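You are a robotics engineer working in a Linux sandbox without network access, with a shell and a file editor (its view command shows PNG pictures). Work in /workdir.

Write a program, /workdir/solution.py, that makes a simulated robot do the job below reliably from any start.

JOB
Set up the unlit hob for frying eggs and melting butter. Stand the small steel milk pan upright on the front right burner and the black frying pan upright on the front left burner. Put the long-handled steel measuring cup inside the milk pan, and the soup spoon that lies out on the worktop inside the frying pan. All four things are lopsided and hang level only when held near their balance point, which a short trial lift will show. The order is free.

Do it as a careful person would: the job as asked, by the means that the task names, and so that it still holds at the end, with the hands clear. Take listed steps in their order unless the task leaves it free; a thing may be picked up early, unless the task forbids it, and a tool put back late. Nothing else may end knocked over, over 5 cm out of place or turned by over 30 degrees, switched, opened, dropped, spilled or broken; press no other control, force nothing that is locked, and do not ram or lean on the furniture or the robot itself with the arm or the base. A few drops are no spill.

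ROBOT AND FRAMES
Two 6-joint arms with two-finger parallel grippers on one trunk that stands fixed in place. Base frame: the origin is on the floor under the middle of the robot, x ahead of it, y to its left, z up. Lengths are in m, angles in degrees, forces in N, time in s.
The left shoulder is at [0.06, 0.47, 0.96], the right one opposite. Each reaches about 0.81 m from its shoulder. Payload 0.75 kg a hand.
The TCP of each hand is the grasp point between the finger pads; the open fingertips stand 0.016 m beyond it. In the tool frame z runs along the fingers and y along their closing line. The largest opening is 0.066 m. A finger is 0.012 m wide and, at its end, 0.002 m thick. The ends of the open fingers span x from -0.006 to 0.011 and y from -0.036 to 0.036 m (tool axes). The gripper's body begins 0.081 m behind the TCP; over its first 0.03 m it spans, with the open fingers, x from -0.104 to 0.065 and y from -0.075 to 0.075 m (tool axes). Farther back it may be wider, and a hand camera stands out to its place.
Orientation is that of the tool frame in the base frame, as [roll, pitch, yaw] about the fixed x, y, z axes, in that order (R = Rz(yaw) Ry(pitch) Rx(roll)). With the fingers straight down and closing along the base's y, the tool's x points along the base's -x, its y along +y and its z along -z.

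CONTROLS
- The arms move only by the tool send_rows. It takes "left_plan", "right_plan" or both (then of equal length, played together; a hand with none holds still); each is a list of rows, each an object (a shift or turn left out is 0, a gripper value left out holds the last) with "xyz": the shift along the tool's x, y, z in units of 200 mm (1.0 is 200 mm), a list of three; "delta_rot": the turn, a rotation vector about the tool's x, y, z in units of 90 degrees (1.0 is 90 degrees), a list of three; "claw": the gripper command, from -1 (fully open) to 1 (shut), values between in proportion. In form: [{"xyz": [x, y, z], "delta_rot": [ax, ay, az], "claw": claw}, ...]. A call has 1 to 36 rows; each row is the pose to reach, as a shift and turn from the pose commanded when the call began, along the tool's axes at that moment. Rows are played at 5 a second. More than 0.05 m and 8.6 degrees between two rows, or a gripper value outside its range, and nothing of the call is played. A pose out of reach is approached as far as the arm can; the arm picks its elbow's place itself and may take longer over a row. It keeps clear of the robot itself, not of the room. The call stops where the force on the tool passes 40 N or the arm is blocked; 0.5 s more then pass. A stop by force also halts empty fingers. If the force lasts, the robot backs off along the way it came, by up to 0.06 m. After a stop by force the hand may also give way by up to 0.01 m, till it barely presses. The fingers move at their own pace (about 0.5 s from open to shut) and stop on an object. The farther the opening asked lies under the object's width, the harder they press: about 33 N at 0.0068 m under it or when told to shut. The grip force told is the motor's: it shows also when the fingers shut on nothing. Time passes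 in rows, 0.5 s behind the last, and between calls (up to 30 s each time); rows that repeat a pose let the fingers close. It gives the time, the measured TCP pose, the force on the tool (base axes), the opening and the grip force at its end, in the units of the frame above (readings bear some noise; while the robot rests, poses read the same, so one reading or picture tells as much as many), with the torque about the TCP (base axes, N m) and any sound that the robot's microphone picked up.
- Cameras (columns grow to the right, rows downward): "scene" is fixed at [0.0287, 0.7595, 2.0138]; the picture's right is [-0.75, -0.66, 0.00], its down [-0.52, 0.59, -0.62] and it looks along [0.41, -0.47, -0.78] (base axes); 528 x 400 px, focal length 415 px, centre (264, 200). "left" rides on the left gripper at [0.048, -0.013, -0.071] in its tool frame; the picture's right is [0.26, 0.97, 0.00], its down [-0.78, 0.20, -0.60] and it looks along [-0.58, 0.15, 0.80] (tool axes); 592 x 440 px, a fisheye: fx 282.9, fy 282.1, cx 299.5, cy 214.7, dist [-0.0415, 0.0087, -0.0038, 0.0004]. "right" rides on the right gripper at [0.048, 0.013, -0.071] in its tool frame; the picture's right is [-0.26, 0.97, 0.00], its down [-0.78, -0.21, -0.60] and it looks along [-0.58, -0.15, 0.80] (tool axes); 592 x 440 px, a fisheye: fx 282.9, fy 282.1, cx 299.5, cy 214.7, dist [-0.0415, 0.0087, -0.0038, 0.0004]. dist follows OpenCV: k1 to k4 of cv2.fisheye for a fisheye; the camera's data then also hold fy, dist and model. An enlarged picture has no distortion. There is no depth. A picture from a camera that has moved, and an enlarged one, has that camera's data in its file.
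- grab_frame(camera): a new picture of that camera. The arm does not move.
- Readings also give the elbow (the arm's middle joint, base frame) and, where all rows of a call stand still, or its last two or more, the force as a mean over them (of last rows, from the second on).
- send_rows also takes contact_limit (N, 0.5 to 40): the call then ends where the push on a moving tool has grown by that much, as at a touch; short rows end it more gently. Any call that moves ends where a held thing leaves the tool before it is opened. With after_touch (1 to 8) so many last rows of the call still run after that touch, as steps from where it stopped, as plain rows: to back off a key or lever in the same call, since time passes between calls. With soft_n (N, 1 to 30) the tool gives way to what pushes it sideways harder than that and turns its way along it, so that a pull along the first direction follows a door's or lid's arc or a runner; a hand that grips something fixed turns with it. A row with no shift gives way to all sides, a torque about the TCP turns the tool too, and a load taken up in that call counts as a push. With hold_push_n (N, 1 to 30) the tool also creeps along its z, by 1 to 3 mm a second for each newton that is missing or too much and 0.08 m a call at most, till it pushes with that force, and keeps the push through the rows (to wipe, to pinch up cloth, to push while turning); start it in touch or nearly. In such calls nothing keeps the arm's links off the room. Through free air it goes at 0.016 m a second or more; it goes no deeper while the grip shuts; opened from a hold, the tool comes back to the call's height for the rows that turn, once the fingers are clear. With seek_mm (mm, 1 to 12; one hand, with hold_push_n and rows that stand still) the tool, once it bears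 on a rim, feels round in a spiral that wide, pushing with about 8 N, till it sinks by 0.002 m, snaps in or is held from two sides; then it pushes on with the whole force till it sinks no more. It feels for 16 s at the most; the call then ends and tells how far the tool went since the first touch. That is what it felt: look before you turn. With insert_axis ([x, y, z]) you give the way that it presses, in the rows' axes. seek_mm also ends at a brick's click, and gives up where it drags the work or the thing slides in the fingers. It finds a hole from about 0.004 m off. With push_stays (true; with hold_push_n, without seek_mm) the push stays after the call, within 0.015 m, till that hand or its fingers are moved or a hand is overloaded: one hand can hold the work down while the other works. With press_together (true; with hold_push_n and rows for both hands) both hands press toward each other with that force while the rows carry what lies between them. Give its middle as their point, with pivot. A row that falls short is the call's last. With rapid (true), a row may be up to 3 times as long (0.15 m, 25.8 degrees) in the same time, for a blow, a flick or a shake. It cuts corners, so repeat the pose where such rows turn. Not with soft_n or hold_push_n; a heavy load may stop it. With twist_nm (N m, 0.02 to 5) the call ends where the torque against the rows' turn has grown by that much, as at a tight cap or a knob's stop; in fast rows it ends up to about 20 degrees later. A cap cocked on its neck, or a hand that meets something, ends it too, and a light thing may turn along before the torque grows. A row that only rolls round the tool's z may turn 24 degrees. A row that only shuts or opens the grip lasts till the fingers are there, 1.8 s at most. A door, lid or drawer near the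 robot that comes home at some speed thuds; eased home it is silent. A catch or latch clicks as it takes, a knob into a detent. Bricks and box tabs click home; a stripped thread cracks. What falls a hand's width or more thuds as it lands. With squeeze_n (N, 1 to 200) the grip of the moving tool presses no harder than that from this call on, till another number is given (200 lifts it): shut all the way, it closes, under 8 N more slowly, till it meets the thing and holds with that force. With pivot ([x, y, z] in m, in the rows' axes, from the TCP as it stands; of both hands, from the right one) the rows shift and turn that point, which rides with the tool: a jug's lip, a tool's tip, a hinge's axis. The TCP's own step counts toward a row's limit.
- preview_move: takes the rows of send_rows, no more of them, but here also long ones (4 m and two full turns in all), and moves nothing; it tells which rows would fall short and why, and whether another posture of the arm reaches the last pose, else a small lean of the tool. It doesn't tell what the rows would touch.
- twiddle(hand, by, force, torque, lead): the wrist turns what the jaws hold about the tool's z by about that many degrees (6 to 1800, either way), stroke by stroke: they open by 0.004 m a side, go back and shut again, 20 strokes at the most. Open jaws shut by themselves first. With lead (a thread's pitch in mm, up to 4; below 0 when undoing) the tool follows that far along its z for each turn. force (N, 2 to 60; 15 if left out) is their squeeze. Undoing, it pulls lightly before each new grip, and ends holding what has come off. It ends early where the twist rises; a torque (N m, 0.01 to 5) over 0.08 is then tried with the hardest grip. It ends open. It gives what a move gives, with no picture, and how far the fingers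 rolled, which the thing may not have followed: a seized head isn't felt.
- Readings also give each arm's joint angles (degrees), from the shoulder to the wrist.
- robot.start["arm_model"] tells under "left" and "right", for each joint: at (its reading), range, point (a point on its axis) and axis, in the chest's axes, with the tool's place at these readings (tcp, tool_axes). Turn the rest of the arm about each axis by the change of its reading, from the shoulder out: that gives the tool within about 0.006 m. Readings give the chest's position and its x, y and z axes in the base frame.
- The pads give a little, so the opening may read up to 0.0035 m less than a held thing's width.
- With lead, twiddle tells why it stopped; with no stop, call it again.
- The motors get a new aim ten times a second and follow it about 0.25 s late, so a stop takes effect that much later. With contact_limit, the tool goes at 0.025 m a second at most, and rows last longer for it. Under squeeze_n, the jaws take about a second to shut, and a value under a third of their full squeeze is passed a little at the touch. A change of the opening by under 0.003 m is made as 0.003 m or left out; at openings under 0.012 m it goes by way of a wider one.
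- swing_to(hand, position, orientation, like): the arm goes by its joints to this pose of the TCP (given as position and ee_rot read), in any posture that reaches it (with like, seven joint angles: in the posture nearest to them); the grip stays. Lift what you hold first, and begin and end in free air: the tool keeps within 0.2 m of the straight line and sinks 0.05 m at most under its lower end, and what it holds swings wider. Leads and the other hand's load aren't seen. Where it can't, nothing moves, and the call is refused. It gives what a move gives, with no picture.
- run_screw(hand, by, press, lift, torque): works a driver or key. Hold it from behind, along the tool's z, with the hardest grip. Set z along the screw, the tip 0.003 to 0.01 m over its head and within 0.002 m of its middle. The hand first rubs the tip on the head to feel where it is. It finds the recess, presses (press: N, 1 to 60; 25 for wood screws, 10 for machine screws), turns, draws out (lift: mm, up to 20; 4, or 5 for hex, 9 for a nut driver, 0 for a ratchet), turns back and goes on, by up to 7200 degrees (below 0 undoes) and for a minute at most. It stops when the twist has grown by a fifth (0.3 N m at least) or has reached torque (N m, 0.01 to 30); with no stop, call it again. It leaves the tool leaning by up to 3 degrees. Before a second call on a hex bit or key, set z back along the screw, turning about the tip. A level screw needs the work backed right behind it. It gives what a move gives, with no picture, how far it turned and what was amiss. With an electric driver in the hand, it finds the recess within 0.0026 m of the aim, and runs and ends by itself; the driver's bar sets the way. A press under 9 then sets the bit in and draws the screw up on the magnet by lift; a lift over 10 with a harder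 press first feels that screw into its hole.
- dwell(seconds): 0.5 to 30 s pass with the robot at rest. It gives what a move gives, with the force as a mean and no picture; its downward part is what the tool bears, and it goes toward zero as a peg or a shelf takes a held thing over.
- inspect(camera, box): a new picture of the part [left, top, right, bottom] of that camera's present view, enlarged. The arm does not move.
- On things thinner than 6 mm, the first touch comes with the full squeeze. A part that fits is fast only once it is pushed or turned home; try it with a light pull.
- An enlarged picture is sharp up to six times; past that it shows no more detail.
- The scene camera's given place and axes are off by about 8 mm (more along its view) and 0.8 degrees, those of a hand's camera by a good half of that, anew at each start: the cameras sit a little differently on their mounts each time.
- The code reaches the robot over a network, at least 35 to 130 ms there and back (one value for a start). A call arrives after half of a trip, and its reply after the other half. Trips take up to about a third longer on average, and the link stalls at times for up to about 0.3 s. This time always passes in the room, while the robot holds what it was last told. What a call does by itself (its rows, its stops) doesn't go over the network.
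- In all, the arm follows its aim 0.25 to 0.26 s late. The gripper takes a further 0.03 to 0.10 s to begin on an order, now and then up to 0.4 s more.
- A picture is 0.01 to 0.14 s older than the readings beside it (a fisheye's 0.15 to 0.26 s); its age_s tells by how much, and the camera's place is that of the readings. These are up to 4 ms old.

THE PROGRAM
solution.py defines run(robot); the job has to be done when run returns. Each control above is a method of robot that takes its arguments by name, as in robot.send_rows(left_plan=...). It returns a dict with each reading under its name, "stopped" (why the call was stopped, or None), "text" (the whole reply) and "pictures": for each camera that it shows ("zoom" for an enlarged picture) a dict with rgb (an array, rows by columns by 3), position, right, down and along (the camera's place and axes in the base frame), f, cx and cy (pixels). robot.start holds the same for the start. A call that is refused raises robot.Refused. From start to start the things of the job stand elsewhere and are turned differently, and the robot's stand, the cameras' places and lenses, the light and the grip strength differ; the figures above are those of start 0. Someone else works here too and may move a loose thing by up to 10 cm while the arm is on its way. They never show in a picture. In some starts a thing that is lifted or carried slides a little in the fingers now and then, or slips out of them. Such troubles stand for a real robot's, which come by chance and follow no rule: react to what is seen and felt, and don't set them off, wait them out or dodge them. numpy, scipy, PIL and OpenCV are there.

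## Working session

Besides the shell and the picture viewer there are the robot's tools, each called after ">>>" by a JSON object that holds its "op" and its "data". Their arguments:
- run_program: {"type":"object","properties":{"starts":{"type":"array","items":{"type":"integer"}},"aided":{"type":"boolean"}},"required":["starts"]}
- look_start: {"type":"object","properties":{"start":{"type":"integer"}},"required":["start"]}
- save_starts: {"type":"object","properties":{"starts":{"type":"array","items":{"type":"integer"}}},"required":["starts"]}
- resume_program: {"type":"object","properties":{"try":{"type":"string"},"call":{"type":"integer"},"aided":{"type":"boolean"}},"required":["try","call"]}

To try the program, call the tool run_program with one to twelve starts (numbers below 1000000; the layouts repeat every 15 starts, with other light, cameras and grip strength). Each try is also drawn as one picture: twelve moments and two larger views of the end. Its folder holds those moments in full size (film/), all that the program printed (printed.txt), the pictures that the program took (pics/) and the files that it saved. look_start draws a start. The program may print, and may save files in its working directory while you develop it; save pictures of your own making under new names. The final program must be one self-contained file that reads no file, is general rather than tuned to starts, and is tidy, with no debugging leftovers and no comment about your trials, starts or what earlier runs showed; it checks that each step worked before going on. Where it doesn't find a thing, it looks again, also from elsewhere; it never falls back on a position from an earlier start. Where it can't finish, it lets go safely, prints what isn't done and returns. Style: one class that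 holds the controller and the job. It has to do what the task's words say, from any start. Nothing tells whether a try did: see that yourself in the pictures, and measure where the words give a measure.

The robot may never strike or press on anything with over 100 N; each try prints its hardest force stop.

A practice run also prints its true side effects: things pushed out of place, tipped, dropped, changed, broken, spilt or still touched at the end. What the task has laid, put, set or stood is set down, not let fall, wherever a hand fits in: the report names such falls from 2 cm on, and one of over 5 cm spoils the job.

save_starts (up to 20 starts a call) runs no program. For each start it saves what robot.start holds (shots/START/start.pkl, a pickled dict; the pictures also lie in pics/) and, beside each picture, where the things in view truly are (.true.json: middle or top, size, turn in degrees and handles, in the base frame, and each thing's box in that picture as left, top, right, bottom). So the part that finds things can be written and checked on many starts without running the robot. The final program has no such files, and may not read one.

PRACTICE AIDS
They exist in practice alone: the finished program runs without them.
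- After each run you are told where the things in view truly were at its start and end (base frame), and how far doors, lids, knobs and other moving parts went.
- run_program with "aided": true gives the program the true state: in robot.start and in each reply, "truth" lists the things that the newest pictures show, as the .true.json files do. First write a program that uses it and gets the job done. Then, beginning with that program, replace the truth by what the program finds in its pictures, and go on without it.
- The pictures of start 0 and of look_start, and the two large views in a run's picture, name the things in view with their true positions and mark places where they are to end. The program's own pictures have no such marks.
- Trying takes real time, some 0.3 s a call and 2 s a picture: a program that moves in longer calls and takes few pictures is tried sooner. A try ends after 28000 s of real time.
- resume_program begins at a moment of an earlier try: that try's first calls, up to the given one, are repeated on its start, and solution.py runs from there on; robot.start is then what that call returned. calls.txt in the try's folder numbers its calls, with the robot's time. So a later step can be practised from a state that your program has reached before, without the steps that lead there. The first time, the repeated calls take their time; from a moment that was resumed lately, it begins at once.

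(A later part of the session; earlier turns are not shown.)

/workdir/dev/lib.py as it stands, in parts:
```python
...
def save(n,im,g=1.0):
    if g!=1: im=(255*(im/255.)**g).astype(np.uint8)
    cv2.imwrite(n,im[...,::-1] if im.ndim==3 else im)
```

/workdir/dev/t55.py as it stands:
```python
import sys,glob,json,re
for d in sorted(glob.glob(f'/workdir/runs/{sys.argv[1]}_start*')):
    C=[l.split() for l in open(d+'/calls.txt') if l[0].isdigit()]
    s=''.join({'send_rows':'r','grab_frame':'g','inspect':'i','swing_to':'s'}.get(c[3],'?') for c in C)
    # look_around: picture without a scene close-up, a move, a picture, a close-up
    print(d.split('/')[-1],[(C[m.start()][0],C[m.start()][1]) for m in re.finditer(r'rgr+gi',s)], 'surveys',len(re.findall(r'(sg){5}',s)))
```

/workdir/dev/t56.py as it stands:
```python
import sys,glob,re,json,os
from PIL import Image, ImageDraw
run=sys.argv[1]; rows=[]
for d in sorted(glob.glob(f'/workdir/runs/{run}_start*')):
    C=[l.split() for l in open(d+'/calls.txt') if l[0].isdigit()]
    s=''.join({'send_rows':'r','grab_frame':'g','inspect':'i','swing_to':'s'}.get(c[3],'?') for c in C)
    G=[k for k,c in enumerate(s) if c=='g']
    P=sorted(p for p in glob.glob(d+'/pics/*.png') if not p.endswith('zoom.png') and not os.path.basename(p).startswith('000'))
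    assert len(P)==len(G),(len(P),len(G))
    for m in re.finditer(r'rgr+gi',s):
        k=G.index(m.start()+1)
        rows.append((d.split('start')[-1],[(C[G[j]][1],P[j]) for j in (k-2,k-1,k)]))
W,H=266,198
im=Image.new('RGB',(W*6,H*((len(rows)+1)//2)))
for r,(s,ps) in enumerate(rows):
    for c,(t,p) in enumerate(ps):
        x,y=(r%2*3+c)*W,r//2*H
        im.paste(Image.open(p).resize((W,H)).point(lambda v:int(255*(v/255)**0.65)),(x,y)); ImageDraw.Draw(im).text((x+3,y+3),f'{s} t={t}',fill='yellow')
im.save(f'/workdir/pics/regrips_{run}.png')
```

>>> {"op": "run_program", "data": {"starts": [109,110,111,112,113,114,115,116,117,118,119,120]}}

```text
start 109: the program ran to its end; ended at 315 s after 320 calls; force stops 0; side effects: none; picture: runs/049_start109/film.png
truly, at the start (base frame, m): milk pan middle [0.409, -0.476, 0.959], turned 3.0 degrees; front right burner top [0.535, -0.26, 0.957], turned -90.0 degrees; frying pan middle [0.528, 0.52, 0.948], turned 92.0 degrees; front left burner top [0.535, 0.19, 0.957], turned -90.0 degrees; measuring cup middle [0.346, -0.768, 0.936], turned -166.0 degrees; soup spoon middle [0.309, 0.73, 0.919], turned 110.0 degrees; back right burner knob middle [0.398, -0.101, 0.93], turned to 0.0 degrees (shut 0.0, open 180.0); front left burner knob middle [0.398, 0.097, 0.93], turned to 0.0 degrees (shut 0.0, open 180.0); front right burner knob middle [0.398, -0.167, 0.93], turned to 0.0 degrees (shut 0.0, open 180.0); middle burner knob middle [0.398, -0.035, 0.93], turned to 0.0 degrees (shut 0.0, open 180.0); back left burner knob middle [0.398, 0.031, 0.93], turned to 0.0 degrees (shut 0.0, open 180.0); oven temperature knob middle [0.266, -0.155, 0.812], turned to -0.0 degrees (shut 0.0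, open 290.0); oven function knob middle [0.266, 0.035, 0.812], turned to -0.0 degrees (shut 0.0, open 180.0); front left burner cap middle [0.535, 0.19, 0.938], turned -90.0 degrees; front right burner cap middle [0.535, -0.26, 0.938], turned -90.0 degrees; left pan support middle [0.64, 0.188, 0.938], turned -90.0 degrees
truly, at the end (base frame, m): milk pan middle [0.535, -0.336, 1.006], turned -88.0 degrees; frying pan middle [0.533, 0.269, 0.995], turned 89.0 degrees; front left burner top [0.535, 0.19, 0.957], turned -90.0 degrees; measuring cup middle [0.497, -0.272, 1.0], turned -162.0 degrees; soup spoon middle [0.532, 0.184, 0.971], turned 119.0 degrees
truly, parts that move: back right burner knob turns from 0 (shut) to 180 (open) degrees: 0 at the start, 0 to 0 on the way, 0 at the end; front left burner knob turns from 0 (shut) to 180 (open) degrees: 0 at the start, 0 to 0 on the way, 0 at the end; front right burner knob turns from 0 (shut) to 180 (open) degrees: 0 at the start, 0 to 0 on the way, 0 at the end; middle burner knob turns from 0 (shut) to 180 (open) degrees: 0 at the start, 0 to 0 on the way, 0 at the end; back left burner knob turns from 0 (shut) to 180 (open) degrees: 0 at the start, 0 to 0 on the way, 0 at the end; oven temperature knob turns from 0 (shut) to 290 (open) degrees: -0 at the start, -0 to -0 on the way, -0 at the end; oven function knob turns from 0 (shut) to 180 (open) degrees: -0 at the start, -0 to -0 on the way, -0 at the end; top cutlery drawer slides from 0 (shut) to 433 (open) mm: 0 at the start, 0 to 0 on the way, 0 at the end

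start 110: the program ran to its end; ended at 255 s after 281 calls; force stops 0; side effects: none; picture: runs/049_start110/film.png
truly, at the start (base frame, m): milk pan middle [0.448, -0.513, 0.959], turned -13.0 degrees; front right burner top [0.535, -0.26, 0.957], turned -90.0 degrees; frying pan middle [0.5, 0.547, 0.948], turned 90.0 degrees; front left burner top [0.535, 0.19, 0.957], turned -90.0 degrees; measuring cup middle [0.434, -0.747, 0.936], turned 12.0 degrees; soup spoon middle [0.341, 0.67, 0.919], turned -90.0 degrees; front right burner knob middle [0.398, -0.167, 0.93], turned to 0.0 degrees (shut 0.0, open 180.0); back right burner knob middle [0.398, -0.101, 0.93], turned to 0.0 degrees (shut 0.0, open 180.0); front left burner knob middle [0.398, 0.097, 0.93], turned to 0.0 degrees (shut 0.0, open 180.0); back left burner knob middle [0.398, 0.031, 0.93], turned to 0.0 degrees (shut 0.0, open 180.0); middle burner knob middle [0.398, -0.035, 0.93], turned to 0.0 degrees (shut 0.0, open 180.0); front right burner cap middle [0.535, -0.26, 0.938], turned -90.0 degrees; oven temperature knob middle [0.266, -0.155, 0.812], turned to -0.0 degrees (shut 0.0, open 290.0); oven function knob middle [0.266, 0.035, 0.812], turned to 0.0 degrees (shut 0.0, open 180.0); front left burner cap middle [0.535, 0.19, 0.938], turned -90.0 degrees; right pan support middle [0.64, -0.258, 0.938], turned -90.0 degrees
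truly, at the end (base frame, m): milk pan middle [0.533, -0.333, 1.006], turned -91.0 degrees; frying pan middle [0.537, 0.265, 0.995], turned 89.0 degrees; front left burner top [0.535, 0.19, 0.957], turned -90.0 degrees; measuring cup middle [0.564, -0.251, 0.999], turned 15.0 degrees; soup spoon middle [0.535, 0.187, 0.971], turned -60.0 degrees
truly, parts that move: front right burner knob turns from 0 (shut) to 180 (open) degrees: 0 at the start, 0 to 0 on the way, 0 at the end; back right burner knob turns from 0 (shut) to 180 (open) degrees: 0 at the start, 0 to 0 on the way, 0 at the end; front left burner knob turns from 0 (shut) to 180 (open) degrees: 0 at the start, 0 to 0 on the way, 0 at the end; back left burner knob turns from 0 (shut) to 180 (open) degrees: 0 at the start, 0 to 0 on the way, 0 at the end; middle burner knob turns from 0 (shut) to 180 (open) degrees: 0 at the start, 0 to 0 on the way, 0 at the end; oven temperature knob turns from 0 (shut) to 290 (open) degrees: -0 at the start, -0 to -0 on the way, -0 at the end; oven function knob turns from 0 (shut) to 180 (open) degrees: 0 at the start, 0 to 0 on the way, 0 at the end; built-in fridge door turns from 0 (shut) to 90 (open) degrees: 0 at the start, 0 to 0 on the way, 0 at the end

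start 111: the program ran to its end; ended at 269 s after 290 calls; force stops 0; side effects: none; picture: runs/049_start111/film.png
truly, at the start (base frame, m): milk pan middle [0.407, -0.466, 0.959], turned -178.0 degrees; front right burner top [0.585, -0.21, 0.957], turned -90.0 degrees; frying pan middle [0.55, 0.597, 0.948], turned 90.0 degrees; front left burner top [0.585, 0.24, 0.957], turned -90.0 degrees; measuring cup middle [0.375, -0.674, 0.936], turned -170.0 degrees; soup spoon middle [0.339, 0.714, 0.919], turned 98.0 degrees; front left burner knob middle [0.448, 0.147, 0.93], turned to 0.0 degrees (shut 0.0, open 180.0); back left burner knob middle [0.448, 0.081, 0.93], turned to 0.0 degrees (shut 0.0, open 180.0); middle burner knob middle [0.448, 0.015, 0.93], turned to 0.0 degrees (shut 0.0, open 180.0); back right burner knob middle [0.448, -0.051, 0.93], turned to 0.0 degrees (shut 0.0, open 180.0); oven function knob middle [0.316, 0.085, 0.812], turned to 0.0 degrees (shut 0.0, open 180.0); front right burner knob middle [0.448, -0.117, 0.93], turned to 0.0 degrees (shut 0.0, open 180.0); front left burner cap middle [0.585, 0.24, 0.938], turned -90.0 degrees; oven temperature knob middle [0.316, -0.105, 0.812], turned to -0.0 degrees (shut 0.0, open 290.0); kettle switch middle [0.672, -0.633, 0.948], turned to 0.0 degrees (shut 0.0, open 14.0); top cutlery drawer middle [0.528, -0.605, 0.775], slid to 0.0 (shut 0.0, open 0.433)
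truly, at the end (base frame, m): milk pan middle [0.51, -0.207, 1.006], turned 178.0 degrees; frying pan middle [0.585, 0.317, 0.995], turned 88.0 degrees; front left burner top [0.585, 0.24, 0.957], turned -90.0 degrees; measuring cup middle [0.56, -0.23, 0.999], turned -130.0 degrees; soup spoon middle [0.58, 0.239, 0.971], turned -17.0 degrees
truly, parts that move: front left burner knob turns from 0 (shut) to 180 (open) degrees: 0 at the start, 0 to 0 on the way, 0 at the end; back left burner knob turns from 0 (shut) to 180 (open) degrees: 0 at the start, 0 to 0 on the way, 0 at the end; middle burner knob turns from 0 (shut) to 180 (open) degrees: 0 at the start, 0 to 0 on the way, 0 at the end; back right burner knob turns from 0 (shut) to 180 (open) degrees: 0 at the start, 0 to 0 on the way, 0 at the end; oven function knob turns from 0 (shut) to 180 (open) degrees: 0 at the start, 0 to 0 on the way, 0 at the end; front right burner knob turns from 0 (shut) to 180 (open) degrees: 0 at the start, 0 to 0 on the way, 0 at the end; oven temperature knob turns from 0 (shut) to 290 (open) degrees: -0 at the start, -0 to -0 on the way, -0 at the end; kettle switch turns from 0 (shut) to 14 (open) degrees: 0 at the start, 0 to 0 on the way, 0 at the end

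start 112: the program ran to its end; ended at 261 s after 276 calls; force stops 0; side effects: none; picture: runs/049_start112/film.png
truly, at the start (base frame, m): milk pan middle [0.398, -0.477, 0.959], turned 178.0 degrees; front right burner top [0.585, -0.26, 0.957], turned -90.0 degrees; frying pan middle [0.55, 0.547, 0.948], turned 90.0 degrees; front left burner top [0.585, 0.19, 0.957], turned -90.0 degrees; measuring cup middle [0.471, -0.762, 0.936], turned -47.0 degrees; soup spoon middle [0.348, 0.62, 0.919], turned 85.0 degrees; front left burner knob middle [0.448, 0.097, 0.93], turned to 0.0 degrees (shut 0.0, open 180.0); back left burner knob middle [0.448, 0.031, 0.93], turned to 0.0 degrees (shut 0.0, open 180.0); back right burner knob middle [0.448, -0.101, 0.93], turned to 0.0 degrees (shut 0.0, open 180.0); front right burner knob middle [0.448, -0.167, 0.93], turned to 0.0 degrees (shut 0.0, open 180.0); middle burner knob middle [0.448, -0.035, 0.93], turned to 0.0 degrees (shut 0.0, open 180.0); oven function knob middle [0.316, 0.035, 0.812], turned to -0.0 degrees (shut 0.0, open 180.0); oven temperature knob middle [0.316, -0.155, 0.812], turned to -0.0 degrees (shut 0.0, open 290.0); front left burner cap middle [0.585, 0.19, 0.938], turned -90.0 degrees; front right burner cap middle [0.585, -0.26, 0.938], turned -90.0 degrees
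truly, at the end (base frame, m): milk pan middle [0.507, -0.256, 1.006], turned 180.0 degrees; front right burner top [0.585, -0.26, 0.957], turned -90.0 degrees; frying pan middle [0.596, 0.261, 0.995], turned 79.0 degrees; front left burner top [0.585, 0.19, 0.957], turned -90.0 degrees; measuring cup middle [0.605, -0.252, 0.999], turned 16.0 degrees; soup spoon middle [0.58, 0.186, 0.971], turned -27.0 degrees
truly, parts that move: front left burner knob turns from 0 (shut) to 180 (open) degrees: 0 at the start, 0 to 0 on the way, 0 at the end; back left burner knob turns from 0 (shut) to 180 (open) degrees: 0 at the start, 0 to 0 on the way, 0 at the end; back right burner knob turns from 0 (shut) to 180 (open) degrees: 0 at the start, 0 to 0 on the way, 0 at the end; front right burner knob turns from 0 (shut) to 180 (open) degrees: 0 at the start, 0 to 0 on the way, 0 at the end; middle burner knob turns from 0 (shut) to 180 (open) degrees: 0 at the start, 0 to 0 on the way, 0 at the end; oven function knob turns from 0 (shut) to 180 (open) degrees: -0 at the start, -0 to -0 on the way, -0 at the end; oven temperature knob turns from 0 (shut) to 290 (open) degrees: -0 at the start, -0 to -0 on the way, -0 at the end; built-in fridge door turns from 0 (shut) to 90 (open) degrees: 0 at the start, 0 to 0 on the way, 0 at the end

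start 113: the program ran to its end; ended at 264 s after 272 calls; force stops 0; side effects: none; picture: runs/049_start113/film.png
truly, at the start (base frame, m): milk pan middle [0.389, -0.55, 0.959], turned -177.0 degrees; front right burner top [0.535, -0.31, 0.957], turned -90.0 degrees; frying pan middle [0.436, 0.404, 0.948], turned 175.0 degrees; front left burner top [0.535, 0.14, 0.957], turned -90.0 degrees; measuring cup middle [0.367, -0.718, 0.936], turned -166.0 degrees; soup spoon middle [0.37, 0.6, 0.919], turned 0.0 degrees; front right burner knob middle [0.398, -0.217, 0.93], turned to 0.0 degrees (shut 0.0, open 180.0); front left burner knob middle [0.398, 0.047, 0.93], turned to 0.0 degrees (shut 0.0, open 180.0); back right burner knob middle [0.398, -0.151, 0.93], turned to 0.0 degrees (shut 0.0, open 180.0); back left burner knob middle [0.398, -0.019, 0.93], turned to 0.0 degrees (shut 0.0, open 180.0); middle burner knob middle [0.398, -0.085, 0.93], turned to 0.0 degrees (shut 0.0, open 180.0); oven temperature knob middle [0.266, -0.205, 0.812], turned to 0.0 degrees (shut 0.0, open 290.0); front left burner cap middle [0.535, 0.14, 0.938], turned -90.0 degrees; front right burner cap middle [0.535, -0.31, 0.938], turned -90.0 degrees; oven function knob middle [0.266, -0.015, 0.812], turned to -0.0 degrees (shut 0.0, open 180.0); left pan support middle [0.64, 0.138, 0.938], turned -90.0 degrees
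truly, at the end (base frame, m): milk pan middle [0.457, -0.307, 1.006], turned 180.0 degrees; frying pan middle [0.454, 0.139, 0.995], turned 180.0 degrees; front left burner top [0.535, 0.14, 0.957], turned -90.0 degrees; measuring cup middle [0.504, -0.334, 1.0], turned -134.0 degrees; soup spoon middle [0.53, 0.136, 0.971], turned -1.0 degrees
truly, parts that move: front right burner knob turns from 0 (shut) to 180 (open) degrees: 0 at the start, 0 to 0 on the way, 0 at the end; front left burner knob turns from 0 (shut) to 180 (open) degrees: 0 at the start, 0 to 0 on the way, 0 at the end; back right burner knob turns from 0 (shut) to 180 (open) degrees: 0 at the start, 0 to 0 on the way, 0 at the end; back left burner knob turns from 0 (shut) to 180 (open) degrees: 0 at the start, 0 to 0 on the way, 0 at the end; middle burner knob turns from 0 (shut) to 180 (open) degrees: 0 at the start, 0 to 0 on the way, 0 at the end; oven temperature knob turns from 0 (shut) to 290 (open) degrees: 0 at the start, 0 to 0 on the way, 0 at the end; oven function knob turns from 0 (shut) to 180 (open) degrees: -0 at the start, -0 to -0 on the way, -0 at the end; built-in fridge door turns from 0 (shut) to 90 (open) degrees: 0 at the start, 0 to 0 on the way, 0 at the end

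start 114: the program ran to its end; ended at 295 s after 279 calls; force stops 0; side effects: none; picture: runs/049_start114/film.png
truly, at the start (base frame, m): milk pan middle [0.309, -0.407, 0.959], turned 95.0 degrees; front right burner top [0.535, -0.26, 0.957], turned -90.0 degrees; frying pan middle [0.5, 0.547, 0.948], turned 90.0 degrees; front left burner top [0.535, 0.19, 0.957], turned -90.0 degrees; measuring cup middle [0.328, -0.816, 0.936], turned -110.0 degrees; soup spoon middle [0.298, 0.609, 0.919], turned -79.0 degrees; front left burner knob middle [0.398, 0.097, 0.93], turned to 0.0 degrees (shut 0.0, open 180.0); back left burner knob middle [0.398, 0.031, 0.93], turned to 0.0 degrees (shut 0.0, open 180.0); front right burner knob middle [0.398, -0.167, 0.93], turned to 0.0 degrees (shut 0.0, open 180.0); back right burner knob middle [0.398, -0.101, 0.93], turned to 0.0 degrees (shut 0.0, open 180.0); middle burner knob middle [0.398, -0.035, 0.93], turned to 0.0 degrees (shut 0.0, open 180.0); oven function knob middle [0.266, 0.035, 0.812], turned to -0.0 degrees (shut 0.0, open 180.0); front left burner cap middle [0.535, 0.19, 0.938], turned -90.0 degrees; oven temperature knob middle [0.266, -0.155, 0.812], turned to -0.0 degrees (shut 0.0, open 290.0); front right burner cap middle [0.535, -0.26, 0.938], turned -90.0 degrees; left pan support middle [0.64, 0.188, 0.938], turned -90.0 degrees
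truly, at the end (base frame, m): milk pan middle [0.459, -0.262, 1.006], turned -178.0 degrees; front right burner top [0.535, -0.26, 0.957], turned -90.0 degrees; frying pan middle [0.535, 0.264, 0.995], turned 88.0 degrees; front left burner top [0.535, 0.19, 0.957], turned -90.0 degrees; measuring cup middle [0.517, -0.298, 1.001], turned -120.0 degrees; soup spoon middle [0.534, 0.184, 0.971], turned -31.0 degrees
truly, parts that move: front left burner knob turns from 0 (shut) to 180 (open) degrees: 0 at the start, 0 to 0 on the way, 0 at the end; back left burner knob turns from 0 (shut) to 180 (open) degrees: 0 at the start, 0 to 0 on the way, 0 at the end; front right burner knob turns from 0 (shut) to 180 (open) degrees: 0 at the start, 0 to 0 on the way, 0 at the end; back right burner knob turns from 0 (shut) to 180 (open) degrees: 0 at the start, 0 to 0 on the way, 0 at the end; middle burner knob turns from 0 (shut) to 180 (open) degrees: 0 at the start, 0 to 0 on the way, 0 at the end; oven function knob turns from 0 (shut) to 180 (open) degrees: -0 at the start, -0 to -0 on the way, -0 at the end; oven temperature knob turns from 0 (shut) to 290 (open) degrees: -0 at the start, -0 to -0 on the way, -0 at the end; built-in fridge door turns from 0 (shut) to 90 (open) degrees: 0 at the start, 0 to 0 on the way, 0 at the end

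start 115: the program ran to its end; ended at 274 s after 284 calls; force stops 0; side effects: none; picture: runs/049_start115/film.png
truly, at the start (base frame, m): milk pan middle [0.473, -0.425, 0.959], turned 90.0 degrees; front right burner top [0.585, -0.26, 0.957], turned -90.0 degrees; frying pan middle [0.55, 0.547, 0.948], turned 90.0 degrees; front left burner top [0.585, 0.19, 0.957], turned -90.0 degrees; measuring cup middle [0.488, -0.706, 0.936], turned 108.0 degrees; soup spoon middle [0.356, 0.671, 0.919], turned 103.0 degrees; front left burner knob middle [0.448, 0.097, 0.93], turned to 0.0 degrees (shut 0.0, open 180.0); back left burner knob middle [0.448, 0.031, 0.93], turned to 0.0 degrees (shut 0.0, open 180.0); middle burner knob middle [0.448, -0.035, 0.93], turned to 0.0 degrees (shut 0.0, open 180.0); oven function knob middle [0.316, 0.035, 0.812], turned to 0.0 degrees (shut 0.0, open 180.0); back right burner knob middle [0.448, -0.101, 0.93], turned to 0.0 degrees (shut 0.0, open 180.0); front right burner knob middle [0.448, -0.167, 0.93], turned to 0.0 degrees (shut 0.0, open 180.0); front left burner cap middle [0.585, 0.19, 0.938], turned -90.0 degrees; oven temperature knob middle [0.316, -0.155, 0.812], turned to -0.0 degrees (shut 0.0, open 290.0)
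truly, at the end (base frame, m): milk pan middle [0.588, -0.182, 1.006], turned 90.0 degrees; frying pan middle [0.585, 0.271, 0.995], turned 89.0 degrees; front left burner top [0.585, 0.19, 0.957], turned -90.0 degrees; measuring cup middle [0.548, -0.268, 1.0], turned -167.0 degrees; soup spoon middle [0.574, 0.195, 0.971], turned -15.0 degrees
truly, parts that move: front left burner knob turns from 0 (shut) to 180 (open) degrees: 0 at the start, 0 to 0 on the way, 0 at the end; back left burner knob turns from 0 (shut) to 180 (open) degrees: 0 at the start, 0 to 0 on the way, 0 at the end; middle burner knob turns from 0 (shut) to 180 (open) degrees: 0 at the start, 0 to 0 on the way, 0 at the end; oven function knob turns from 0 (shut) to 180 (open) degrees: 0 at the start, 0 to 0 on the way, 0 at the end; back right burner knob turns from 0 (shut) to 180 (open) degrees: 0 at the start, 0 to 0 on the way, 0 at the end; front right burner knob turns from 0 (shut) to 180 (open) degrees: 0 at the start, 0 to 0 on the way, 0 at the end; oven temperature knob turns from 0 (shut) to 290 (open) degrees: -0 at the start, -0 to -0 on the way, -0 at the end; built-in fridge door turns from 0 (shut) to 90 (open) degrees: 0 at the start, 0 to 0 on the way, 0 at the end

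start 116: the program ran to its end; ended at 270 s after 276 calls; force stops 0; side effects: none; picture: runs/049_start116/film.png
truly, at the start (base frame, m): milk pan middle [0.416, -0.51, 0.959], turned 174.0 degrees; front right burner top [0.585, -0.26, 0.957], turned -90.0 degrees; frying pan middle [0.55, 0.547, 0.948], turned 90.0 degrees; front left burner top [0.585, 0.19, 0.957], turned -90.0 degrees; measuring cup middle [0.368, -0.732, 0.936], turned 156.0 degrees; soup spoon middle [0.341, 0.562, 0.919], turned -77.0 degrees; front right burner knob middle [0.448, -0.167, 0.93], turned to 0.0 degrees (shut 0.0, open 180.0); front left burner knob middle [0.448, 0.097, 0.93], turned to 0.0 degrees (shut 0.0, open 180.0); back left burner knob middle [0.448, 0.031, 0.93], turned to 0.0 degrees (shut 0.0, open 180.0); back right burner knob middle [0.448, -0.101, 0.93], turned to 0.0 degrees (shut 0.0, open 180.0); middle burner knob middle [0.448, -0.035, 0.93], turned to 0.0 degrees (shut 0.0, open 180.0); oven function knob middle [0.316, 0.035, 0.812], turned to -0.0 degrees (shut 0.0, open 180.0); oven temperature knob middle [0.316, -0.155, 0.812], turned to 0.0 degrees (shut 0.0, open 290.0); front right burner cap middle [0.585, -0.26, 0.938], turned -90.0 degrees; front left burner cap middle [0.585, 0.19, 0.938], turned -90.0 degrees; right pan support middle [0.69, -0.258, 0.938], turned -90.0 degrees
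truly, at the end (base frame, m): milk pan middle [0.507, -0.255, 1.006], turned -179.0 degrees; front right burner top [0.585, -0.26, 0.957], turned -90.0 degrees; frying pan middle [0.583, 0.263, 0.995], turned 89.0 degrees; front left burner top [0.585, 0.19, 0.957], turned -90.0 degrees; measuring cup middle [0.555, -0.285, 1.0], turned -135.0 degrees; soup spoon middle [0.583, 0.187, 0.971], turned -30.0 degrees
truly, parts that move: front right burner knob turns from 0 (shut) to 180 (open) degrees: 0 at the start, 0 to 0 on the way, 0 at the end; front left burner knob turns from 0 (shut) to 180 (open) degrees: 0 at the start, 0 to 0 on the way, 0 at the end; back left burner knob turns from 0 (shut) to 180 (open) degrees: 0 at the start, 0 to 0 on the way, 0 at the end; back right burner knob turns from 0 (shut) to 180 (open) degrees: 0 at the start, 0 to 0 on the way, 0 at the end; middle burner knob turns from 0 (shut) to 180 (open) degrees: 0 at the start, 0 to 0 on the way, 0 at the end; oven function knob turns from 0 (shut) to 180 (open) degrees: -0 at the start, -0 to -0 on the way, -0 at the end; oven temperature knob turns from 0 (shut) to 290 (open) degrees: 0 at the start, 0 to 0 on the way, 0 at the end; built-in fridge door turns from 0 (shut) to 90 (open) degrees: 0 at the start, 0 to 0 on the way, 0 at the end

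start 117: the program ran to its end; ended at 263 s after 261 calls; force stops 0; side effects: none; picture: runs/049_start117/film.png
truly, at the start (base frame, m): milk pan middle [0.394, -0.491, 0.959], turned -169.0 degrees; front right burner top [0.585, -0.26, 0.957], turned -90.0 degrees; frying pan middle [0.55, 0.547, 0.948], turned 90.0 degrees; front left burner top [0.585, 0.19, 0.957], turned -90.0 degrees; measuring cup middle [0.49, -0.702, 0.936], turned -100.0 degrees; soup spoon middle [0.378, 0.681, 0.919], turned -90.0 degrees; front left burner knob middle [0.448, 0.097, 0.93], turned to 0.0 degrees (shut 0.0, open 180.0); back left burner knob middle [0.448, 0.031, 0.93], turned to 0.0 degrees (shut 0.0, open 180.0); middle burner knob middle [0.448, -0.035, 0.93], turned to 0.0 degrees (shut 0.0, open 180.0); back right burner knob middle [0.448, -0.101, 0.93], turned to 0.0 degrees (shut 0.0, open 180.0); oven function knob middle [0.316, 0.035, 0.812], turned to -0.0 degrees (shut 0.0, open 180.0); front right burner knob middle [0.448, -0.167, 0.93], turned to 0.0 degrees (shut 0.0, open 180.0); front left burner cap middle [0.585, 0.19, 0.938], turned -90.0 degrees; oven temperature knob middle [0.316, -0.155, 0.812], turned to -0.0 degrees (shut 0.0, open 290.0)
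truly, at the end (base frame, m): milk pan middle [0.511, -0.256, 1.006], turned 178.0 degrees; front right burner top [0.585, -0.26, 0.957], turned -90.0 degrees; frying pan middle [0.584, 0.251, 0.995], turned 89.0 degrees; front left burner top [0.585, 0.19, 0.957], turned -90.0 degrees; measuring cup middle [0.608, -0.256, 0.999], turned 15.0 degrees; soup spoon middle [0.582, 0.169, 0.971], turned -31.0 degrees
truly, parts that move: front left burner knob turns from 0 (shut) to 180 (open) degrees: 0 at the start, 0 to 0 on the way, 0 at the end; back left burner knob turns from 0 (shut) to 180 (open) degrees: 0 at the start, 0 to 0 on the way, 0 at the end; middle burner knob turns from 0 (shut) to 180 (open) degrees: 0 at the start, 0 to 0 on the way, 0 at the end; back right burner knob turns from 0 (shut) to 180 (open) degrees: 0 at the start, 0 to 0 on the way, 0 at the end; oven function knob turns from 0 (shut) to 180 (open) degrees: -0 at the start, -0 to -0 on the way, -0 at the end; front right burner knob turns from 0 (shut) to 180 (open) degrees: 0 at the start, 0 to 0 on the way, 0 at the end; oven temperature knob turns from 0 (shut) to 290 (open) degrees: -0 at the start, -0 to -0 on the way, -0 at the end; kettle switch turns from 0 (shut) to 14 (open) degrees: 0 at the start, 0 to 0 on the way, 0 at the end

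start 118: the program ran to its end; ended at 276 s after 283 calls; force stops 0; side effects: none; picture: runs/049_start118/film.png
truly, at the start (base frame, m): milk pan middle [0.423, -0.475, 0.959], turned 90.0 degrees; front right burner top [0.535, -0.31, 0.957], turned -90.0 degrees; frying pan middle [0.5, 0.497, 0.948], turned 90.0 degrees; front left burner top [0.535, 0.14, 0.957], turned -90.0 degrees; measuring cup middle [0.342, -0.72, 0.936], turned -1.0 degrees; soup spoon middle [0.316, 0.601, 0.919], turned -74.0 degrees; front left burner knob middle [0.398, 0.047, 0.93], turned to 0.0 degrees (shut 0.0, open 180.0); front right burner knob middle [0.398, -0.217, 0.93], turned to 0.0 degrees (shut 0.0, open 180.0); back right burner knob middle [0.398, -0.151, 0.93], turned to 0.0 degrees (shut 0.0, open 180.0); back left burner knob middle [0.398, -0.019, 0.93], turned to 0.0 degrees (shut 0.0, open 180.0); middle burner knob middle [0.398, -0.085, 0.93], turned to 0.0 degrees (shut 0.0, open 180.0); front left burner cap middle [0.535, 0.14, 0.938], turned -90.0 degrees; oven temperature knob middle [0.266, -0.205, 0.812], turned to -0.0 degrees (shut 0.0, open 290.0); oven function knob middle [0.266, -0.015, 0.812], turned to -0.0 degrees (shut 0.0, open 180.0); front right burner cap middle [0.535, -0.31, 0.938], turned -90.0 degrees; left pan support middle [0.64, 0.138, 0.938], turned -90.0 degrees
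truly, at the end (base frame, m): milk pan middle [0.534, -0.238, 1.006], turned 86.0 degrees; front right burner top [0.535, -0.31, 0.957], turned -90.0 degrees; frying pan middle [0.536, 0.215, 0.995], turned 88.0 degrees; front left burner top [0.535, 0.14, 0.957], turned -90.0 degrees; measuring cup middle [0.55, -0.312, 0.998], turned -1.0 degrees; soup spoon middle [0.53, 0.137, 0.971], turned -76.0 degrees
truly, parts that move: front left burner knob turns from 0 (shut) to 180 (open) degrees: 0 at the start, 0 to 0 on the way, 0 at the end; front right burner knob turns from 0 (shut) to 180 (open) degrees: 0 at the start, 0 to 0 on the way, 0 at the end; back right burner knob turns from 0 (shut) to 180 (open) degrees: 0 at the start, 0 to 0 on the way, 0 at the end; back left burner knob turns from 0 (shut) to 180 (open) degrees: 0 at the start, 0 to 0 on the way, 0 at the end; middle burner knob turns from 0 (shut) to 180 (open) degrees: 0 at the start, 0 to 0 on the way, 0 at the end; oven temperature knob turns from 0 (shut) to 290 (open) degrees: -0 at the start, -0 to -0 on the way, -0 at the end; oven function knob turns from 0 (shut) to 180 (open) degrees: -0 at the start, -0 to -0 on the way, -0 at the end; built-in fridge door turns from 0 (shut) to 90 (open) degrees: 0 at the start, 0 to 0 on the way, 0 at the end

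start 119: the program ran to its end; ended at 278 s after 287 calls; force stops 0; side effects: none; picture: runs/049_start119/film.png
truly, at the start (base frame, m): milk pan middle [0.423, -0.375, 0.959], turned 90.0 degrees; frying pan middle [0.5, 0.597, 0.948], turned 90.0 degrees; front left burner top [0.535, 0.24, 0.957], turned -90.0 degrees; measuring cup middle [0.41, -0.609, 0.936], turned 27.0 degrees; soup spoon middle [0.37, 0.7, 0.919], turned 0.0 degrees; front left burner knob middle [0.398, 0.147, 0.93], turned to 0.0 degrees (shut 0.0, open 180.0); back left burner knob middle [0.398, 0.081, 0.93], turned to 0.0 degrees (shut 0.0, open 180.0); middle burner knob middle [0.398, 0.015, 0.93], turned to 0.0 degrees (shut 0.0, open 180.0); front left burner cap middle [0.535, 0.24, 0.938], turned -90.0 degrees; back right burner knob middle [0.398, -0.051, 0.93], turned to 0.0 degrees (shut 0.0, open 180.0); front right burner knob middle [0.398, -0.117, 0.93], turned to 0.0 degrees (shut 0.0, open 180.0); left pan support middle [0.64, 0.238, 0.938], turned -90.0 degrees; kettle switch middle [0.622, -0.633, 0.948], turned to -0.0 degrees (shut 0.0, open 14.0); top cutlery drawer middle [0.478, -0.605, 0.775], slid to 0.0 (shut 0.0, open 0.433); middle pan support middle [0.661, 0.015, 0.938], turned -90.0 degrees; middle burner cap middle [0.66, 0.015, 0.938], turned -90.0 degrees
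truly, at the end (base frame, m): milk pan middle [0.459, -0.205, 1.006], turned 175.0 degrees; frying pan middle [0.534, 0.316, 0.995], turned 89.0 degrees; front left burner top [0.535, 0.24, 0.957], turned -90.0 degrees; measuring cup middle [0.553, -0.198, 0.999], turned 29.0 degrees; soup spoon middle [0.53, 0.235, 0.971], turned 27.0 degrees
truly, parts that move: front left burner knob turns from 0 (shut) to 180 (open) degrees: 0 at the start, 0 to 0 on the way, 0 at the end; back left burner knob turns from 0 (shut) to 180 (open) degrees: 0 at the start, 0 to 0 on the way, 0 at the end; middle burner knob turns from 0 (shut) to 180 (open) degrees: 0 at the start, 0 to 0 on the way, 0 at the end; back right burner knob turns from 0 (shut) to 180 (open) degrees: 0 at the start, 0 to 0 on the way, 0 at the end; front right burner knob turns from 0 (shut) to 180 (open) degrees: 0 at the start, 0 to 0 on the way, 0 at the end; kettle switch turns from 0 (shut) to 14 (open) degrees: -0 at the start, -0 to -0 on the way, -0 at the end; top cutlery drawer slides from 0 (shut) to 433 (open) mm: 0 at the start, 0 to 0 on the way, 0 at the end; oven temperature knob turns from 0 (shut) to 290 (open) degrees: -0 at the start, -0 to -0 on the way, -0 at the end

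start 120: the program ran to its end; ended at 330 s after 305 calls; force stops 0; side effects: none; picture: runs/049_start120/film.png
truly, at the start (base frame, m): milk pan middle [0.443, -0.463, 0.959], turned -172.0 degrees; front right burner top [0.635, -0.21, 0.957], turned -90.0 degrees; frying pan middle [0.584, 0.501, 0.948], turned 178.0 degrees; front left burner top [0.635, 0.24, 0.957], turned -90.0 degrees; measuring cup middle [0.433, -0.644, 0.936], turned 177.0 degrees; soup spoon middle [0.598, 0.754, 0.919], turned -107.0 degrees; front right burner knob middle [0.498, -0.117, 0.93], turned to 0.0 degrees (shut 0.0, open 180.0); front left burner knob middle [0.498, 0.147, 0.93], turned to 0.0 degrees (shut 0.0, open 180.0); back right burner knob middle [0.498, -0.051, 0.93], turned to 0.0 degrees (shut 0.0, open 180.0); back left burner knob middle [0.498, 0.081, 0.93], turned to 0.0 degrees (shut 0.0, open 180.0); middle burner knob middle [0.498, 0.015, 0.93], turned to 0.0 degrees (shut 0.0, open 180.0); oven temperature knob middle [0.366, -0.105, 0.812], turned to -0.0 degrees (shut 0.0, open 290.0); oven function knob middle [0.366, 0.085, 0.812], turned to -0.0 degrees (shut 0.0, open 180.0); front right burner cap middle [0.635, -0.21, 0.938], turned -90.0 degrees; front left burner cap middle [0.635, 0.24, 0.938], turned -90.0 degrees
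truly, at the end (base frame, m): milk pan middle [0.56, -0.201, 1.006], turned 177.0 degrees; front right burner top [0.635, -0.21, 0.957], turned -90.0 degrees; frying pan middle [0.557, 0.243, 0.995], turned 178.0 degrees; front left burner top [0.635, 0.24, 0.957], turned -90.0 degrees; measuring cup middle [0.606, -0.236, 1.0], turned -138.0 degrees; soup spoon middle [0.635, 0.238, 0.971], turned 133.0 degrees
truly, parts that move: front right burner knob turns from 0 (shut) to 180 (open) degrees: 0 at the start, 0 to 0 on the way, 0 at the end; front left burner knob turns from 0 (shut) to 180 (open) degrees: 0 at the start, 0 to 0 on the way, 0 at the end; back right burner knob turns from 0 (shut) to 180 (open) degrees: 0 at the start, 0 to 0 on the way, 0 at the end; back left burner knob turns from 0 (shut) to 180 (open) degrees: 0 at the start, 0 to 0 on the way, 0 at the end; middle burner knob turns from 0 (shut) to 180 (open) degrees: 0 at the start, 0 to 0 on the way, 0 at the end; oven temperature knob turns from 0 (shut) to 290 (open) degrees: -0 at the start, -0 to -0 on the way, -0 at the end; oven function knob turns from 0 (shut) to 180 (open) degrees: -0 at the start, -0 to -0 on the way, -0 at the end; kettle switch turns from 0 (shut) to 14 (open) degrees: -0 at the start, -0 to -0 on the way, -0 at the end
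```

```bash
cd /workdir && cat > dev/t69.py <<'E'
import numpy as np
R={109:((.535,-.26),(.535,.19),(.535,-.336,1.006,-88),(.533,.269,.995,89),(.497,-.272,1.0,-162),(.532,.184,.971)),
110:((.535,-.26),(.535,.19),(.533,-.333,1.006,-91),(.537,.265,.995,89),(.564,-.251,.999,15),(.535,.187,.971)),
111:((.585,-.21),(.585,.24),(.51,-.207,1.006,178),(.585,.317,.995,88),(.56,-.23,.999,-130),(.58,.239,.971)),
112:((.585,-.26),(.585,.19),(.507,-.256,1.006,180),(.596,.261,.995,79),(.605,-.252,.999,16),(.58,.186,.971)),
113:((.535,-.31),(.535,.14),(.457,-.307,1.006,180),(.454,.139,.995,180),(.504,-.334,1.0,-134),(.53,.136,.971)),
114:((.535,-.26),(.535,.19),(.459,-.262,1.006,-178),(.535,.264,.995,88),(.517,-.298,1.001,-120),(.534,.184,.971)),
115:((.585,-.26),(.585,.19),(.588,-.182,1.006,90),(.585,.271,.995,89),(.548,-.268,1.0,-167),(.574,.195,.971)),
116:((.585,-.26),(.585,.19),(.507,-.255,1.006,-179),(.583,.263,.995,89),(.555,-.285,1.0,-135),(.583,.187,.971)),
117:((.585,-.26),(.585,.19),(.511,-.256,1.006,178),(.584,.251,.995,89),(.608,-.256,.999,15),(.582,.169,.971)),
118:((.535,-.31),(.535,.14),(.534,-.238,1.006,86),(.536,.215,.995,88),(.55,-.312,.998,-1),(.53,.137,.971)),
119:((.535,-.21),(.535,.24),(.459,-.205,1.006,175),(.534,.316,.995,89),(.553,-.198,.999,29),(.53,.235,.971)),
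120:((.635,-.21),(.635,.24),(.56,-.201,1.006,177),(.557,.243,.995,178),(.606,-.236,1.0,-138),(.635,.238,.971))}
def bowl(p,d): a=np.radians(p[3]); return np.array(p[:2])-d*np.array([np.cos(a),np.sin(a)])
for s,(rb,lb,m,f,c,sp) in R.items():
    M,F,C=bowl(m,.075),bowl(f,.0775),bowl(c,.04)
    print(s,'mm: milk off burner %.0f, frying off burner %.0f, cup off middle %.0f, spoon off middle %.0f'%tuple(1000*np.linalg.norm(v) for v in (M-rb,F-lb,C-M,np.array(sp[:2])-F)))
E
python3 dev/t69.py; cat runs/049_*/printed.txt | wc -c; md5sum solution.py; python3 dev/t55.py 049; python3 dev/t56.py 049
python3 - <<'E'
from PIL import Image, ImageDraw
import glob
ds=sorted(glob.glob('/workdir/runs/049_start*')); im=Image.new('RGB',(4*390,3*330))
for k,d in enumerate(ds):
    f=Image.open(d+'/film.png'); t=f.crop((56+230,600+50,56+490,600+270)).resize((390,330),Image.LANCZOS)
    ImageDraw.Draw(t).text((3,3),d[-3:],fill='cyan'); im.paste(t,(k%4*390,k//4*330))
im.save('/workdir/pics/ends_049.png')
im=Image.new('RGB',(4*390,3*296))
for k,d in enumerate(ds):
    Z=sorted(glob.glob(d+'/pics/*zoom.png'))[-4:]
    for c,p in enumerate(Z): im.paste(Image.open(p).resize((195,148),Image.LANCZOS).point(lambda v:int(255*(v/255)**0.7)),(k%4*390+c%2*195,k//4*296+c//2*148))
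    ImageDraw.Draw(im).text((k%4*390+3,k//4*296+3),d[-3:],fill='yellow')
im.save('/workdir/pics/ends_049z.png')
E
```

```text
109 mm: milk off burner 3, frying off burner 4, cup off middle 3, spoon off middle 8
110 mm: milk off burner 2, frying off burner 3, cup off middle 10, spoon off middle 1
111 mm: milk off burner 0, frying off burner 3, cup off middle 10, spoon off middle 2
112 mm: milk off burner 5, frying off burner 6, cup off middle 17, spoon off middle 2
113 mm: milk off burner 4, frying off burner 4, cup off middle 2, spoon off middle 3
114 mm: milk off burner 1, frying off burner 4, cup off middle 5, spoon off middle 3
115 mm: milk off burner 4, frying off burner 4, cup off middle 2, spoon off middle 10
116 mm: milk off burner 7, frying off burner 6, cup off middle 3, spoon off middle 2
117 mm: milk off burner 2, frying off burner 17, cup off middle 18, spoon off middle 5
118 mm: milk off burner 7, frying off burner 3, cup off middle 19, spoon off middle 3
119 mm: milk off burner 2, frying off burner 3, cup off middle 17, spoon off middle 4
120 mm: milk off burner 5, frying off burner 1, cup off middle 4, spoon off middle 2
0
9c5a9b03df8e231b9841b31eb222b3da  solution.py
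049_start109 [('72', '85.7')] surveys 2
049_start110 [] surveys 2
049_start111 [] surveys 2
049_start112 [] surveys 2
049_start113 [('80', '86.2')] surveys 2
049_start114 [('185', '209.4')] surveys 2
049_start115 [] surveys 2
049_start116 [] surveys 2
049_start117 [] surveys 2
049_start118 [('197', '209.4')] surveys 2
049_start119 [('96', '95.9'), ('146', '148.5')] surveys 2
049_start120 [('110', '120.6'), ('222', '257.4')] surveys 2
```

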